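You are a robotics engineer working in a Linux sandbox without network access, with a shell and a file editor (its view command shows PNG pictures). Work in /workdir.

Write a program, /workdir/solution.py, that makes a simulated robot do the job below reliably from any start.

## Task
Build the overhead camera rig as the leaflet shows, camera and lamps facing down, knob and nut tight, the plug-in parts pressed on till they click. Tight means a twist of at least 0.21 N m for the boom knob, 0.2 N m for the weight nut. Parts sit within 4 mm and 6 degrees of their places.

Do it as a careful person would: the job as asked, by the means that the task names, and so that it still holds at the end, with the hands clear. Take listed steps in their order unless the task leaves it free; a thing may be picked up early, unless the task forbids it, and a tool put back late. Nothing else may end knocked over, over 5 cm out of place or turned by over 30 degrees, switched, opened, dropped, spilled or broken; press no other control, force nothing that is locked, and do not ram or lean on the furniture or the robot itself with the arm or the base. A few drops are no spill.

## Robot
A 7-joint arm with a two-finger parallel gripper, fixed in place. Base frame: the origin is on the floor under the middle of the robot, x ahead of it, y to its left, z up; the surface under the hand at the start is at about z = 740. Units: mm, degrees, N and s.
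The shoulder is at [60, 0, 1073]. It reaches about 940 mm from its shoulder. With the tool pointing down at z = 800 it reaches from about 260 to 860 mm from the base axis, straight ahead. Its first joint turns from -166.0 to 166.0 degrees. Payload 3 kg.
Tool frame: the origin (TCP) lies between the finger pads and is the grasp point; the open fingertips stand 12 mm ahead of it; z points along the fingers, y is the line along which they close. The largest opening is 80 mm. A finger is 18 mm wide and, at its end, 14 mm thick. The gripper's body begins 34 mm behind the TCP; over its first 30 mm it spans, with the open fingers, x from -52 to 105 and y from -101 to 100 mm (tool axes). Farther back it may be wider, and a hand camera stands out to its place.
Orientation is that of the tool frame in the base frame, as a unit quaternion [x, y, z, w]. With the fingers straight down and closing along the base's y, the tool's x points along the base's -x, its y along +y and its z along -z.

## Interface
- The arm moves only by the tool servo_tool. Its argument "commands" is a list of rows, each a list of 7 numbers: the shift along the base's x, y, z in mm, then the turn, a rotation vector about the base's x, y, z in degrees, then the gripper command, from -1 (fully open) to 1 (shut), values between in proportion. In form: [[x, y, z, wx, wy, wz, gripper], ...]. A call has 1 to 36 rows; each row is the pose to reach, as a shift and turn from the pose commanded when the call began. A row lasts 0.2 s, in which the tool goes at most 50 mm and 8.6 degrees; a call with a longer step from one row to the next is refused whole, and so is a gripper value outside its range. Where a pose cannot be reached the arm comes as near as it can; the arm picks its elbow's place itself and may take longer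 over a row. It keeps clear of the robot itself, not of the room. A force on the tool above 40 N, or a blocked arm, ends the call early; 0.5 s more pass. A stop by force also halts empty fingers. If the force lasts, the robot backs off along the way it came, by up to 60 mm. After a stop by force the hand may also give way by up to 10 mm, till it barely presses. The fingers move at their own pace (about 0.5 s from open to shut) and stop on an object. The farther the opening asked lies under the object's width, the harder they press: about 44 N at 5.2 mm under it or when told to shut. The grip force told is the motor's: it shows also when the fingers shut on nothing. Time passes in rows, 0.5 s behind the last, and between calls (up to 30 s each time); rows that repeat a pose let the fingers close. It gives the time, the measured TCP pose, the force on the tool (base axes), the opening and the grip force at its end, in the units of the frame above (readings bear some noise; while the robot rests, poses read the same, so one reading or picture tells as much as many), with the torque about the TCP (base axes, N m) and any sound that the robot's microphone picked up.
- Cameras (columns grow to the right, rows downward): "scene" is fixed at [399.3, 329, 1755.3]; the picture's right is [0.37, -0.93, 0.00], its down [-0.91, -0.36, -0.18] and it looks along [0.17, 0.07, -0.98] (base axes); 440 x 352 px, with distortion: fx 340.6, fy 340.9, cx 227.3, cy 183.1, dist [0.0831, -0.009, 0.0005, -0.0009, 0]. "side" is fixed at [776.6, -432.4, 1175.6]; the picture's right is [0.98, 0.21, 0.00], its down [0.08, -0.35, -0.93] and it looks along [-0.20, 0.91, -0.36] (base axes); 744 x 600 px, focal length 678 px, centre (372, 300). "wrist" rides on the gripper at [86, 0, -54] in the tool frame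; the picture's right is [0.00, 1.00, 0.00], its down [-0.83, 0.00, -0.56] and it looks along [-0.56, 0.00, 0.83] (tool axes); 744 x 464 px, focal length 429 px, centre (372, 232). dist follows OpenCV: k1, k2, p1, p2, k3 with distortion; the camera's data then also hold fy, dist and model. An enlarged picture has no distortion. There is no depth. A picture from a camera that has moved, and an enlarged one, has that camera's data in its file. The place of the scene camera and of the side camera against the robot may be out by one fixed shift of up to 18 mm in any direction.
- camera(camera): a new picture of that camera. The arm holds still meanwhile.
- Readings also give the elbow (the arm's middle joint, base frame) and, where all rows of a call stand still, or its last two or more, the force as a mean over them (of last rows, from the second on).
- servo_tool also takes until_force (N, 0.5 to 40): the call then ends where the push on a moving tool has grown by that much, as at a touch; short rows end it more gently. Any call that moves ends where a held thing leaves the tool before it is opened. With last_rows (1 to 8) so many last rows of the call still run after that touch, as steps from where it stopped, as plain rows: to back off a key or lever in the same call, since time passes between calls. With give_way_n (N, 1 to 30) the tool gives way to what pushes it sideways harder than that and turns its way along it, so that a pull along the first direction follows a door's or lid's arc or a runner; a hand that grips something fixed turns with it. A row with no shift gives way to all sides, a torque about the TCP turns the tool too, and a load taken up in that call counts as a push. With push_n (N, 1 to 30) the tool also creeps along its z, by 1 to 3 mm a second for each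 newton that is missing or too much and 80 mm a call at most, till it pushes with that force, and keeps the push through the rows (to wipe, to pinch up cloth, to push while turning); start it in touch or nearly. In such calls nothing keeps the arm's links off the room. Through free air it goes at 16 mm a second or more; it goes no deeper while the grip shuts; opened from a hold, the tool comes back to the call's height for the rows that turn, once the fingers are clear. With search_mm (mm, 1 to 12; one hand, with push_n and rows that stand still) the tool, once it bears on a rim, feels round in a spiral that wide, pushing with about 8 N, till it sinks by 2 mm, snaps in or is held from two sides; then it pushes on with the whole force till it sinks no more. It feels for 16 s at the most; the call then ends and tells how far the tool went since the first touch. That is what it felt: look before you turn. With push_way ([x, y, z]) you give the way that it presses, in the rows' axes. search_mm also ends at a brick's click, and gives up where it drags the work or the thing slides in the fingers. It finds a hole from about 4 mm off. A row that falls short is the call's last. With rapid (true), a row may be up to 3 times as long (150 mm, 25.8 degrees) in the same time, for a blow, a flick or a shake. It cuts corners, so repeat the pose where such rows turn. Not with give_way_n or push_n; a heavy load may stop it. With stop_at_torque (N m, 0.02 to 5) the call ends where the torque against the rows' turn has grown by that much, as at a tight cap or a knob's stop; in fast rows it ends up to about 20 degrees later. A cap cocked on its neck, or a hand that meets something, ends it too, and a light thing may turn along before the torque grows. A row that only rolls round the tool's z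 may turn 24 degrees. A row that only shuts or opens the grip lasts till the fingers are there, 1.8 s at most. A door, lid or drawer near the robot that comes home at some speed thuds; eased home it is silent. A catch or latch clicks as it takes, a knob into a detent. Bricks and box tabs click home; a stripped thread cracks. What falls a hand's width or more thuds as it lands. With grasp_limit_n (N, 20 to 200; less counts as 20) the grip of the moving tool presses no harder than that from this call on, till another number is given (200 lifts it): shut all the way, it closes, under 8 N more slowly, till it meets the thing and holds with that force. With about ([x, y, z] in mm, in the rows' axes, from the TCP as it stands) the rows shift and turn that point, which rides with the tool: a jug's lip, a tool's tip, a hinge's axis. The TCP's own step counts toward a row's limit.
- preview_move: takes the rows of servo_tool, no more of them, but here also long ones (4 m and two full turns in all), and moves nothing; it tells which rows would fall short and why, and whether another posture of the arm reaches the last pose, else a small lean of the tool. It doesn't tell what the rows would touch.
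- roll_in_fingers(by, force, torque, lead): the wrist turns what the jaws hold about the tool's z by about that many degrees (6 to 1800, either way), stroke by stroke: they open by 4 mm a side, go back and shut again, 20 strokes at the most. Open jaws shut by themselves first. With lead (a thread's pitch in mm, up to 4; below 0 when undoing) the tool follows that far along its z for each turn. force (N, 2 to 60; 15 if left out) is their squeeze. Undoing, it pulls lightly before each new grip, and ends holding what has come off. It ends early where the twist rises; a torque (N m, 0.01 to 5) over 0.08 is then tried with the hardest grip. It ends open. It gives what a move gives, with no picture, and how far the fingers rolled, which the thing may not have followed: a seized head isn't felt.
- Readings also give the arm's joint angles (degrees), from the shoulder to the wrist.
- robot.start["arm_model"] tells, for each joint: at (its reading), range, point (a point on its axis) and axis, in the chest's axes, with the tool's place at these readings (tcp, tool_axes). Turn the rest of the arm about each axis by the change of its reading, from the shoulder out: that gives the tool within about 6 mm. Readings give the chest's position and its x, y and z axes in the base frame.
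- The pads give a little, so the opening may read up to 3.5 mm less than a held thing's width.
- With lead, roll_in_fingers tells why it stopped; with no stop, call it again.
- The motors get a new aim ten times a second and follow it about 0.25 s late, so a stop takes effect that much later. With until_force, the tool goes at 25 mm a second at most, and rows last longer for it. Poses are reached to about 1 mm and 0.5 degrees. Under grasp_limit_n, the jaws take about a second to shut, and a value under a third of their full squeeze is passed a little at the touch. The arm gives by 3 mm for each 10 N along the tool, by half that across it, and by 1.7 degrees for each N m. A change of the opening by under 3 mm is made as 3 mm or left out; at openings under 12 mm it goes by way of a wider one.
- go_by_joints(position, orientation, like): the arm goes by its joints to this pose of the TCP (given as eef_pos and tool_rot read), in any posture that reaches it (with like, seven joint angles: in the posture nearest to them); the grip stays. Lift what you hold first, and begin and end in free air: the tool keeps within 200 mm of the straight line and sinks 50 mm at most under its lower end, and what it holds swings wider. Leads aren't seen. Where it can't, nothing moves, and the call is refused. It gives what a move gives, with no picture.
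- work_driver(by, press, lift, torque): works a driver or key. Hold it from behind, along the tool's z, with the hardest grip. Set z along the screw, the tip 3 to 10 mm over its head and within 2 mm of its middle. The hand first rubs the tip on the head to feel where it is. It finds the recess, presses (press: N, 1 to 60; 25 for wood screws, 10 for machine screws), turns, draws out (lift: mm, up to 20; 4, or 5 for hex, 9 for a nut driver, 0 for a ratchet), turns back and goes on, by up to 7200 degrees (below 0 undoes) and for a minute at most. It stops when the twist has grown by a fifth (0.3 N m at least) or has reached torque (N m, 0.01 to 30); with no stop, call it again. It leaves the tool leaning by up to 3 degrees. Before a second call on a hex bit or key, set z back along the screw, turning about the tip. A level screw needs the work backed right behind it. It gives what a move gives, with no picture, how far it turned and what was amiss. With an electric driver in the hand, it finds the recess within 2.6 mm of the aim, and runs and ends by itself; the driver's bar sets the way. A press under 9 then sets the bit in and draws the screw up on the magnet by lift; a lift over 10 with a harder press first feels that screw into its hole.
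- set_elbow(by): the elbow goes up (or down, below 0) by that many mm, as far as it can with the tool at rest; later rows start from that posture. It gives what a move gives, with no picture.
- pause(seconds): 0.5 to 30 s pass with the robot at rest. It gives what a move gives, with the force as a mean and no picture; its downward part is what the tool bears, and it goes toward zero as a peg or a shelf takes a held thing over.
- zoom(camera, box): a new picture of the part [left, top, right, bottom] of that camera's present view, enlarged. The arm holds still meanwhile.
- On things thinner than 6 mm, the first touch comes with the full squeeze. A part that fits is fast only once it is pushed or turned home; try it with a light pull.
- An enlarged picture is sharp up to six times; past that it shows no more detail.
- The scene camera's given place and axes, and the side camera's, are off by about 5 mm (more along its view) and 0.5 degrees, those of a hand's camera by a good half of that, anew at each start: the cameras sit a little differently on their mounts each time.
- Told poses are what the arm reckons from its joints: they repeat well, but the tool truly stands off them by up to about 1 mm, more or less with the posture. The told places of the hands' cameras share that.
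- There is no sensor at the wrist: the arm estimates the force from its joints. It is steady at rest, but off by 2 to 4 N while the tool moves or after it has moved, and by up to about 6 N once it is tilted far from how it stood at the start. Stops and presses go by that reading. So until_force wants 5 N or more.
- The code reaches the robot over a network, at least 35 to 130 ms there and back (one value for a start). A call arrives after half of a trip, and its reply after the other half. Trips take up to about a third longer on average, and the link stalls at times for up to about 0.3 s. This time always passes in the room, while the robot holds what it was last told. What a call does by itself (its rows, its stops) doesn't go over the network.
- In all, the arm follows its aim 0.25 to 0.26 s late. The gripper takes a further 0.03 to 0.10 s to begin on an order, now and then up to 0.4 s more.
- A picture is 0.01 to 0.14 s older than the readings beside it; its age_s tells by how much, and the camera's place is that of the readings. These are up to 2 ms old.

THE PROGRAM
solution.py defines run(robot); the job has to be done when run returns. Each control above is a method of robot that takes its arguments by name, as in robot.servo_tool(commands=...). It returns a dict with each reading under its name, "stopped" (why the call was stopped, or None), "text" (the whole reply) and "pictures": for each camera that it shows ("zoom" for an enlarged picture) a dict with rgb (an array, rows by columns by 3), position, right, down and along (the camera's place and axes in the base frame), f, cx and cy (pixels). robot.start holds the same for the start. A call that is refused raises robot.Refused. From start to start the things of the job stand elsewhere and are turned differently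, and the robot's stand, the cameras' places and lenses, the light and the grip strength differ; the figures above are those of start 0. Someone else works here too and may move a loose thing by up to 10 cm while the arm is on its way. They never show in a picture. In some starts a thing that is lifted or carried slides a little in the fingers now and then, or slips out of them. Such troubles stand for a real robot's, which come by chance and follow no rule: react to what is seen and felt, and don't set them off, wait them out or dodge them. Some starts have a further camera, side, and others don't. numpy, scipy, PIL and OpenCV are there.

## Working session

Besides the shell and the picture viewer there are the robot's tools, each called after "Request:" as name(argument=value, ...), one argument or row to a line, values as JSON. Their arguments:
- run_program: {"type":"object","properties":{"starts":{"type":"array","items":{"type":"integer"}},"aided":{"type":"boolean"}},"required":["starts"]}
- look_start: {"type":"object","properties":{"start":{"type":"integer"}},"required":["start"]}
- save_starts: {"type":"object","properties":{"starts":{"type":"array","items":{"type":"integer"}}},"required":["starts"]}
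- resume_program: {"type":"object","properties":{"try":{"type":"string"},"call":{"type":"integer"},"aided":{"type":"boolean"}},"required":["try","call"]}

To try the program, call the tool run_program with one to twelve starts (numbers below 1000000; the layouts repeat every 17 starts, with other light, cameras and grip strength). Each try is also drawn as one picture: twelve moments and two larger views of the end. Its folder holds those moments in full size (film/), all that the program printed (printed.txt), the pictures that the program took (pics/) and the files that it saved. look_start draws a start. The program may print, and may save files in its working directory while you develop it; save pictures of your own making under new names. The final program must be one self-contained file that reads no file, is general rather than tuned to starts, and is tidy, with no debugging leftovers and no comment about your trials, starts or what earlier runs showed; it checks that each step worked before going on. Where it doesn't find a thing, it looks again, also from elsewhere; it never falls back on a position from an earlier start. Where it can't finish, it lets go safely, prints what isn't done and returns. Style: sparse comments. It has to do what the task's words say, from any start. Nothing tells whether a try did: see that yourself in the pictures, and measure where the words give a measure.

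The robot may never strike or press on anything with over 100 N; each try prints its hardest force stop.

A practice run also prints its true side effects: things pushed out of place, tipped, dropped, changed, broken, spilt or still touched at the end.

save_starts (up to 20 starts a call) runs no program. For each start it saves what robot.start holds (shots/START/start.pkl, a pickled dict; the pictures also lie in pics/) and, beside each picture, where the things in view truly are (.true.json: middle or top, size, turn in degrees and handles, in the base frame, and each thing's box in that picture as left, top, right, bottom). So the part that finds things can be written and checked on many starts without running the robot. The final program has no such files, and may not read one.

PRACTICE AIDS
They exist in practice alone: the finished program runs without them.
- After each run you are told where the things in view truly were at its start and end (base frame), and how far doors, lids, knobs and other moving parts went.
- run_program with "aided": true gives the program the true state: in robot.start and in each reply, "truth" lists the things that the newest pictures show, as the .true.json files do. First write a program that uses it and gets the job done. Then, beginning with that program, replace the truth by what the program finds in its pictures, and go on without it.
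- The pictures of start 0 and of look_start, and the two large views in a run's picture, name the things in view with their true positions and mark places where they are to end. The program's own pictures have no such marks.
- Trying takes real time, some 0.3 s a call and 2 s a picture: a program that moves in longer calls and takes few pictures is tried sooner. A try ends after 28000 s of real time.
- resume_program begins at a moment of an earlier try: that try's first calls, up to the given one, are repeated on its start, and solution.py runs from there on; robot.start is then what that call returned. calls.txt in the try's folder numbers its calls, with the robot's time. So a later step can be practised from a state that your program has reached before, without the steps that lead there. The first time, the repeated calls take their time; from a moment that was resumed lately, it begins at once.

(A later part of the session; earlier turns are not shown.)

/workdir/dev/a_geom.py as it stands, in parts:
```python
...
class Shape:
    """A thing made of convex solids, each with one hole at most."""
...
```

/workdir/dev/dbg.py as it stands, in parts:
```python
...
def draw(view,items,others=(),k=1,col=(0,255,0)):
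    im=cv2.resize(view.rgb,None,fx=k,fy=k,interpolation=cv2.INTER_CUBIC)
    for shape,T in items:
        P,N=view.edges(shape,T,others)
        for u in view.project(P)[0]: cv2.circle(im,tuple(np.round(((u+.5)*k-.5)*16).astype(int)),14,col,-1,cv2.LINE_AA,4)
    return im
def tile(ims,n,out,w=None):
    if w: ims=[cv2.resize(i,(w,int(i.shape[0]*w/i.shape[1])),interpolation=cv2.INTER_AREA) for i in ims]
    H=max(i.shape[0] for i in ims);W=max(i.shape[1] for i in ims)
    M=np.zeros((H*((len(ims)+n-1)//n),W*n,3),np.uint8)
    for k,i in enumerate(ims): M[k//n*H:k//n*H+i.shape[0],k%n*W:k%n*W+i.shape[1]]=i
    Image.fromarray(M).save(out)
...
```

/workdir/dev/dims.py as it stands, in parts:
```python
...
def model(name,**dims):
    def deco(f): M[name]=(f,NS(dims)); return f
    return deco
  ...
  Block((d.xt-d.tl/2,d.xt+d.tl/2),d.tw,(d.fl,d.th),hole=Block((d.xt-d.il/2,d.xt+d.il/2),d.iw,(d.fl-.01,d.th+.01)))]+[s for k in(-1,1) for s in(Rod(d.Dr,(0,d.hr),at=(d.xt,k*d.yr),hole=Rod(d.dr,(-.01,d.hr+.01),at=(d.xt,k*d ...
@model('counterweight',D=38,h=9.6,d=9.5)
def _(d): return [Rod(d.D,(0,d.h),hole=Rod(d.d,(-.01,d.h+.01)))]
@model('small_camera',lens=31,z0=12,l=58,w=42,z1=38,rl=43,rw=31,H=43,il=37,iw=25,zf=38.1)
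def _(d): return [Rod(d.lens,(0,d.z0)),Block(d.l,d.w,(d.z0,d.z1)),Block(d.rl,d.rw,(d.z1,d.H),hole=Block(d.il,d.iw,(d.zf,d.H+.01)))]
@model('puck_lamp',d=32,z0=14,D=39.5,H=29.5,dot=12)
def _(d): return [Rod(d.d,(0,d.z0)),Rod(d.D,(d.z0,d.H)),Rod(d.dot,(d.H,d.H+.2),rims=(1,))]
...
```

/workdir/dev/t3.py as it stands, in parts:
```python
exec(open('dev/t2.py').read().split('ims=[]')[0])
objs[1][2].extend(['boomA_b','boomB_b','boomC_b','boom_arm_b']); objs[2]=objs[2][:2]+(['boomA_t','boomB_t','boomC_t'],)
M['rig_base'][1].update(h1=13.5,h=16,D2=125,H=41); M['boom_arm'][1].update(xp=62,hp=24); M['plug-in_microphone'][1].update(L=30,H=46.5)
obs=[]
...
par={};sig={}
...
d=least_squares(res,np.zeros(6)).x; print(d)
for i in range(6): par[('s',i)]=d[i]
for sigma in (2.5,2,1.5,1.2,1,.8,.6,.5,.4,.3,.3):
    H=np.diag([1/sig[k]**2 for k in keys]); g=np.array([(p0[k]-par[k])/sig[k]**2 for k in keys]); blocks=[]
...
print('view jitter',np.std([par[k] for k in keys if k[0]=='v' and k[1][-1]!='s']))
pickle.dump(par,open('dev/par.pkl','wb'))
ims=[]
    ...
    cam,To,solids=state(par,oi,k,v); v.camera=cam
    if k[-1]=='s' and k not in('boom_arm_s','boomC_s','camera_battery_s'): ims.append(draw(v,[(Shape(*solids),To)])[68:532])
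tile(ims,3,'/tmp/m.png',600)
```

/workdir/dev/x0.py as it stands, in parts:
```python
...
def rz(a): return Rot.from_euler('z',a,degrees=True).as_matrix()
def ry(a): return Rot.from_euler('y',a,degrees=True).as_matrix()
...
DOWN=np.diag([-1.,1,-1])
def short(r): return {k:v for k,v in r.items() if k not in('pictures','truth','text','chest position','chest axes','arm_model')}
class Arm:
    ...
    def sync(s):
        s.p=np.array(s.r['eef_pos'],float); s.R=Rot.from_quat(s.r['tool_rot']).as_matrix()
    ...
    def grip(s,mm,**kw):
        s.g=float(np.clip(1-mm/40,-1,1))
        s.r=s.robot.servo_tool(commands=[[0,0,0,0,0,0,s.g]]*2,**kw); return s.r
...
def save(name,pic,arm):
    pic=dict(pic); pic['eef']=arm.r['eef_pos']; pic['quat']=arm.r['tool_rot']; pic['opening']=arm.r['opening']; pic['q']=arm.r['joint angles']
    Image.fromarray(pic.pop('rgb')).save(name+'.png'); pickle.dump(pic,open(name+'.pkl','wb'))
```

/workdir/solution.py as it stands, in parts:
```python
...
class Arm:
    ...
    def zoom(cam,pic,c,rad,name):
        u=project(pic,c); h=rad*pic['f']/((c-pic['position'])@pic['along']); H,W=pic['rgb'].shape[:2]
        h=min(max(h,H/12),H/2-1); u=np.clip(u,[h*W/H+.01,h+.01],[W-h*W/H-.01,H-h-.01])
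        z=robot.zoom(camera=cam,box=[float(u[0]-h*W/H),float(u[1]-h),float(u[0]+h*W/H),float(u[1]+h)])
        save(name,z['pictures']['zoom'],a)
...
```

View /tmp/m.png

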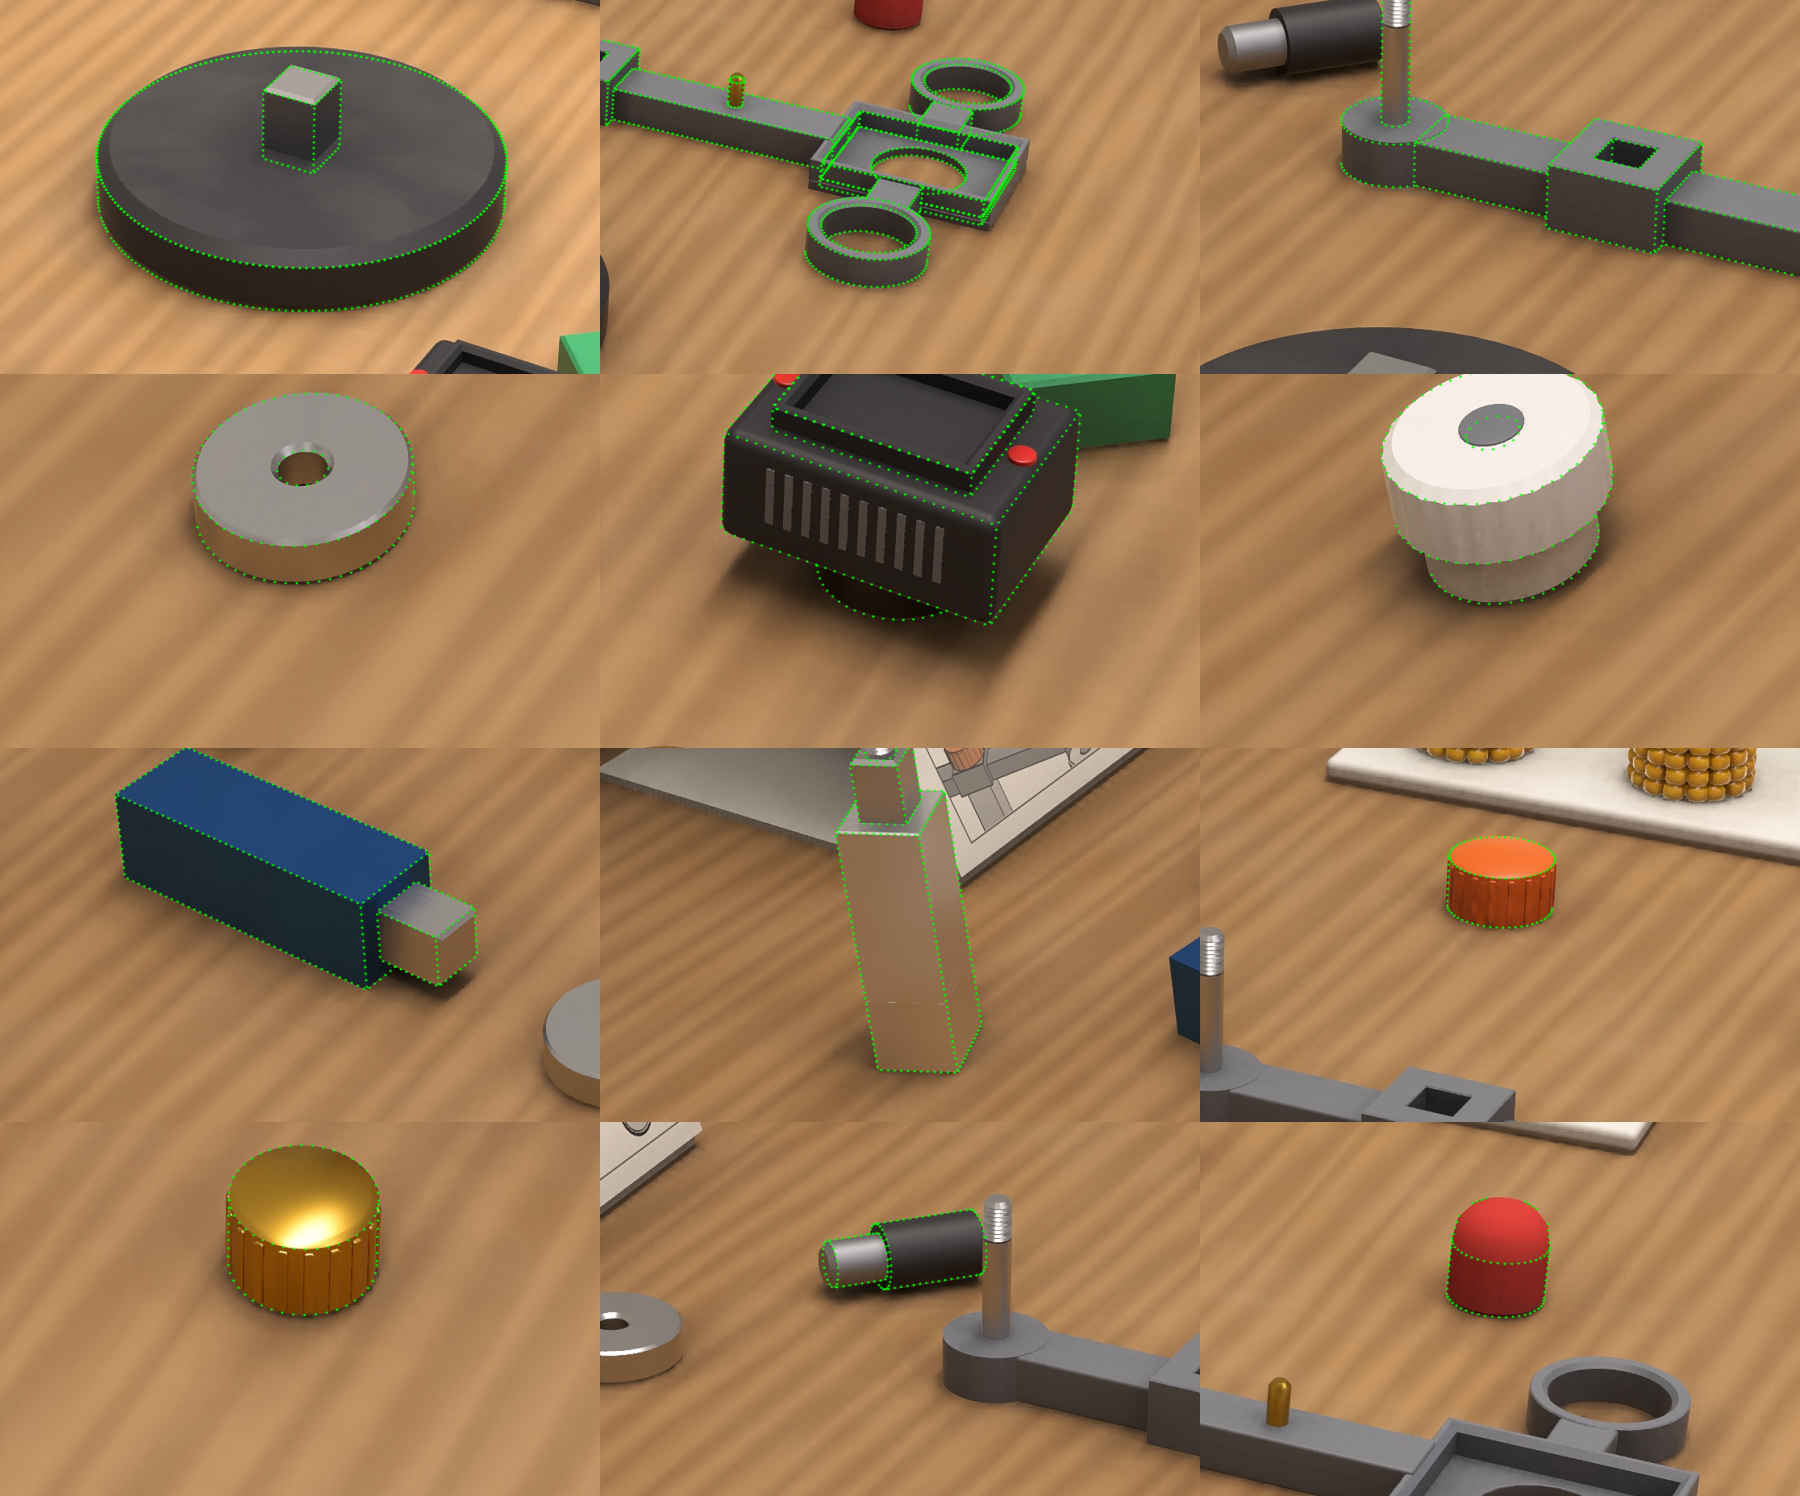

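```bash
cd /workdir; cat > dev/t4.py <<'E'
src=open('dev/t3.py').read()
exec(src.split('obs=[]')[0])
old=pickle.load(open('dev/par.pkl','rb'))
for n,(f,d) in M.items():
    for a in d: d[a]=old[(n,a)]
M['rig_base'][1].update(h1=15.5,h=18.3,D2=124.5,H=40.5)
M['boom_arm'][1].update(tl=67,tw=51.5,th=13,il=60,iw=44.5,fl=3.3)
M['small_camera'][1].update(il=37,iw=25,zf=36.8)
@model('counterweight',D=39.8,h=8.8,H=9.8,D2=37.8,d=9.3,d2=11.6)
def _(d): return [Rod(d.D,(0,d.h),hole=Rod(d.d,(-.01,d.h+.01))),Rod((d.D,d.D2),(d.h,d.H),rims=(1,),hole=Rod((d.d,d.d2),(d.h-.01,d.H+.01),rims=(1,)))]
@model('puck_lamp',d=31.4,z0=13.6,D=40.2,h=27.8,D2=36,H=29.6,dot=12)
def _(d): return [Rod(d.d,(0,d.z0)),Rod(d.D,(d.z0,d.h)),Rod((d.D,d.D2),(d.h,d.H),rims=(1,)),Rod(d.dot,(d.H,d.H+.2),rims=(1,))]
@model('plug-in_microphone',D=19.6,L=29.9,d=14,h=45.4,H=47.6,d2=10)
def _(d): return [Rod(d.D,(0,d.L)),Rod(d.d,(d.L,d.h)),Rod((d.d,d.d2),(d.h,d.H),rims=(1,))]
s='obs=[]'+src.split('obs=[]')[1]
s=s.replace("for i in range(6): par[('s',i)]=d[i]","par.update({k:v for k,v in old.items() if k=='z' or k[0] in('w','s','o','v')})").replace("(2.5,2,1.5,1.2,1,.8,.6,.5,.4,.3,.3)","(.6,.6,.5,.5,.4,.4,.3,.3,.25)").replace("par.pkl","par2.pkl")
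s=s.replace("if k[-1]=='s' and k not in('boom_arm_s','boomC_s','camera_battery_s'): ims.append(draw(v,[(Shape(*solids),To)])[68:532])","if k in('boomA_s','boomA_t'): ims.append(draw(v,[(Shape(*solids,step=3),To)],k=2.5)[150:1000,600:1500])")
s=s.replace("tile(ims,3,'/tmp/m.png',600)","tile(ims,2,'/tmp/m.png')")
exec(s)
E
time python3 dev/t4.py
```

```text
[ 0.71 11.82  1.53 -0.21 -0.12  0.01]
0.6 0.7591558509678981 [-0.89  1.49 -2.84  0.15  0.15  0.01] -0.6803323052549659
0.6 0.7594945107312325 [-0.92  1.48 -2.8   0.15  0.16  0.02] -0.6961264647473747
0.5 0.7455871354442898 [-0.97  1.42 -2.82  0.14  0.17  0.02] -0.6708287354067608
0.5 0.7454000595104714 [-0.97  1.4  -2.84  0.14  0.17  0.02] -0.6768185393193307
0.4 0.7274653767301549 [-0.99  1.32 -2.9   0.12  0.17  0.02] -0.645669094204809
0.4 0.7273284222594324 [-0.99  1.31 -2.9   0.12  0.17  0.02] -0.6437543271457798
0.3 0.7019876040428006 [-1.01  1.23 -2.94  0.1   0.17  0.03] -0.588945381711081
0.3 0.7016122987662988 [-0.99  1.13 -2.93  0.08  0.17  0.04] -0.5937650841981144
0.25 0.6838012689383789 [-0.95  1.14 -2.98  0.08  0.16  0.04] -0.5902788217592704
rig_base {'D': 129.8, 'h1': 15.5, 'h': 19.7, 'D2': 122.2, 's': 18.0, 'H': 40.3}
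thick_pole {'w': 26.8, 'L': 84.6, 's': 15.2, 'H': 103.7}
thin_pole {'w': 23.0, 'L': 79.4, 's': 12.9, 'L2': 98.0, 'r': 8.0, 'H': 111.4}
boom_arm {'xs': -70.1, 'Ds': 30.0, 'hb': 13.3, 'wb': 19.7, 'hub': 32.0, 'hh': 19.3, 'hole': 13.4, 'xp': 62.0, 'rp': 5.5, 'hp': 23.8, 'xt': 135.1, 'tl': 68.1, 'tw': 51.1, 'th': 10.4, 'fl': 3.8, 'il': 60.6, 'iw': 44.8, 'lens': 34.9, 'yr': 62.1, 'Dr': 42.7, 'dr': 33.2, 'hr': 11.1, 'wn': 15.8, 'hn': 10.8, 'stud': 7.8, 'hs': 54.7}
counterweight {'D': 39.7, 'h': 8.5, 'H': 9.8, 'D2': 38.5, 'd': 9.3, 'd2': 11.4}
small_camera {'lens': 30.9, 'z0': 12.7, 'l': 57.9, 'w': 41.1, 'z1': 36.9, 'rl': 41.8, 'rw': 29.4, 'H': 41.5, 'il': 36.6, 'iw': 24.5, 'zf': 37.9}
puck_lamp {'d': 31.6, 'z0': 13.4, 'D': 40.2, 'h': 27.4, 'D2': 36.2, 'H': 29.7, 'dot': 11.9}
boom_knob {'D': 32.9, 'h': 16.7}
weight_nut {'D': 26.9, 'h': 15.6}
camera_battery {'l': 36.0, 'w': 24.0, 'h': 17.3}
plug-in_microphone {'D': 19.6, 'L': 29.9, 'd': 14.0, 'h': 45.4, 'H': 47.4, 'd2': 10.0}
foam_windshield {'D': 28.0, 'h': 17.2, 'd1': 25.5, 'h1': 24.1, 'd2': 13.2, 'H': 29.8}
[-0.2, -0.4, -0.2, -1.9, 0.4, 0.2, -1.6, -0.6, 0.0, -0.0, 0.3, 0.0, 0.3, -0.1, 0.0, 0.8, 0.1, 0.0, -0.3, 0.5, 0.4, 0.3, -0.4, -0.4, -0.7, -0.0, 0.0, 0.0, -0.2, -0.0, 0.4, -0.7, -0.4, 0.0, 0.6, 0.5, -0.2, -0.5, 0.0]
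view jitter 0.15995814459534186
real	0m32.572s
user	0m33.824s
sys	0m0.300s
```

View /tmp/m.png

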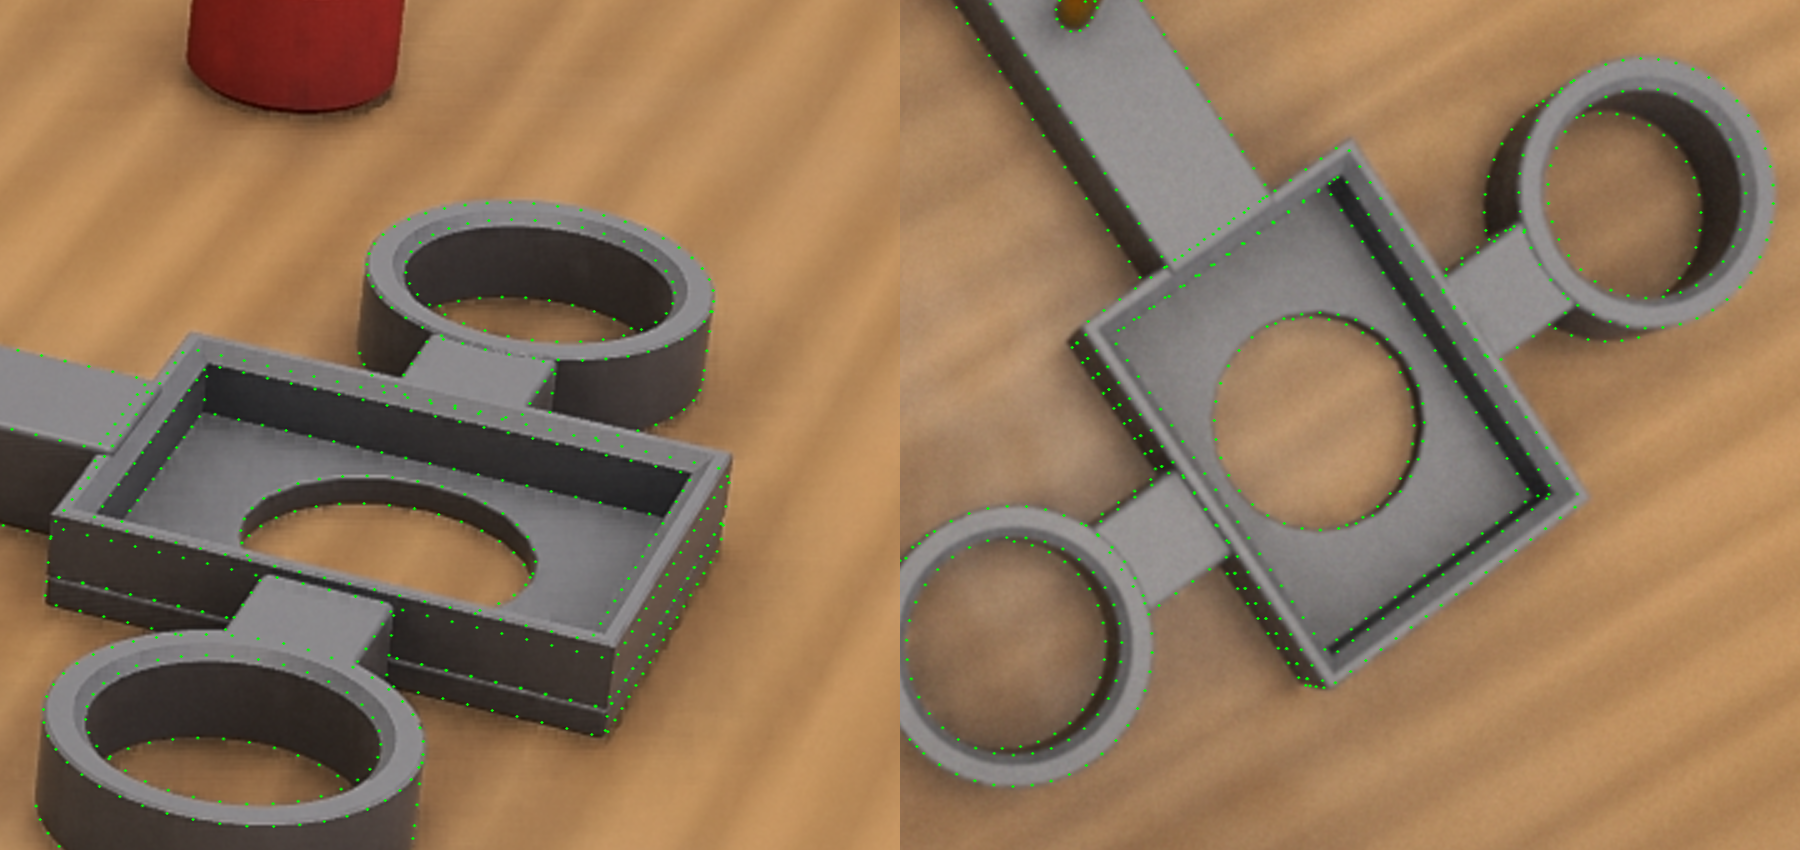

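```bash
cd /workdir; cat > dev/e3.py <<'E'
def run(robot):
    a=Arm(robot)
    sc=robot.start['pictures']['scene']
    aim=sc['position']+sc['along']*(740-sc['position'][2])/sc['along'][2]
    az0=np.degrees(np.arctan2(aim[1],aim[0]-60)); print('aim',aim,az0)
    def shot(name,box=None,cam='wrist'):
        r=robot.camera(camera=cam) if box is None else robot.zoom(camera=cam,box=box)
        pic=dict(list(r['pictures'].values())[0]); pic['truth']=r.get('truth'); save(name,pic,a)
    k=0
    for daz in(-40,0,40):
        az=az0+daz
        R=rz(az)@ry(8)@DOWN; p=np.array([60,0,1150])+rz(az)[:,0]*470
        t0=a.r['time']; t=time.time()
        a.r=robot.go_by_joints(position=list(map(float,p)),orientation=list(map(float,Rot.from_matrix(R).as_quat())),like=[float(az),0,0,110,0,70,0]); a.sync()
        print(p,a.r['time']-t0,time.time()-t,short(a.r))
        if k==0: a.grip(0)
        shot(f'ov{k}'); k+=1
    for g in(0,30,60):
        a.grip(g); shot(f'fing{g}',[372-186,464-232,372+186,464])
    shot('scene',cam='scene')
E
cat dev/x0.py dev/e3.py > solution.py
```

```text
(no output)
```

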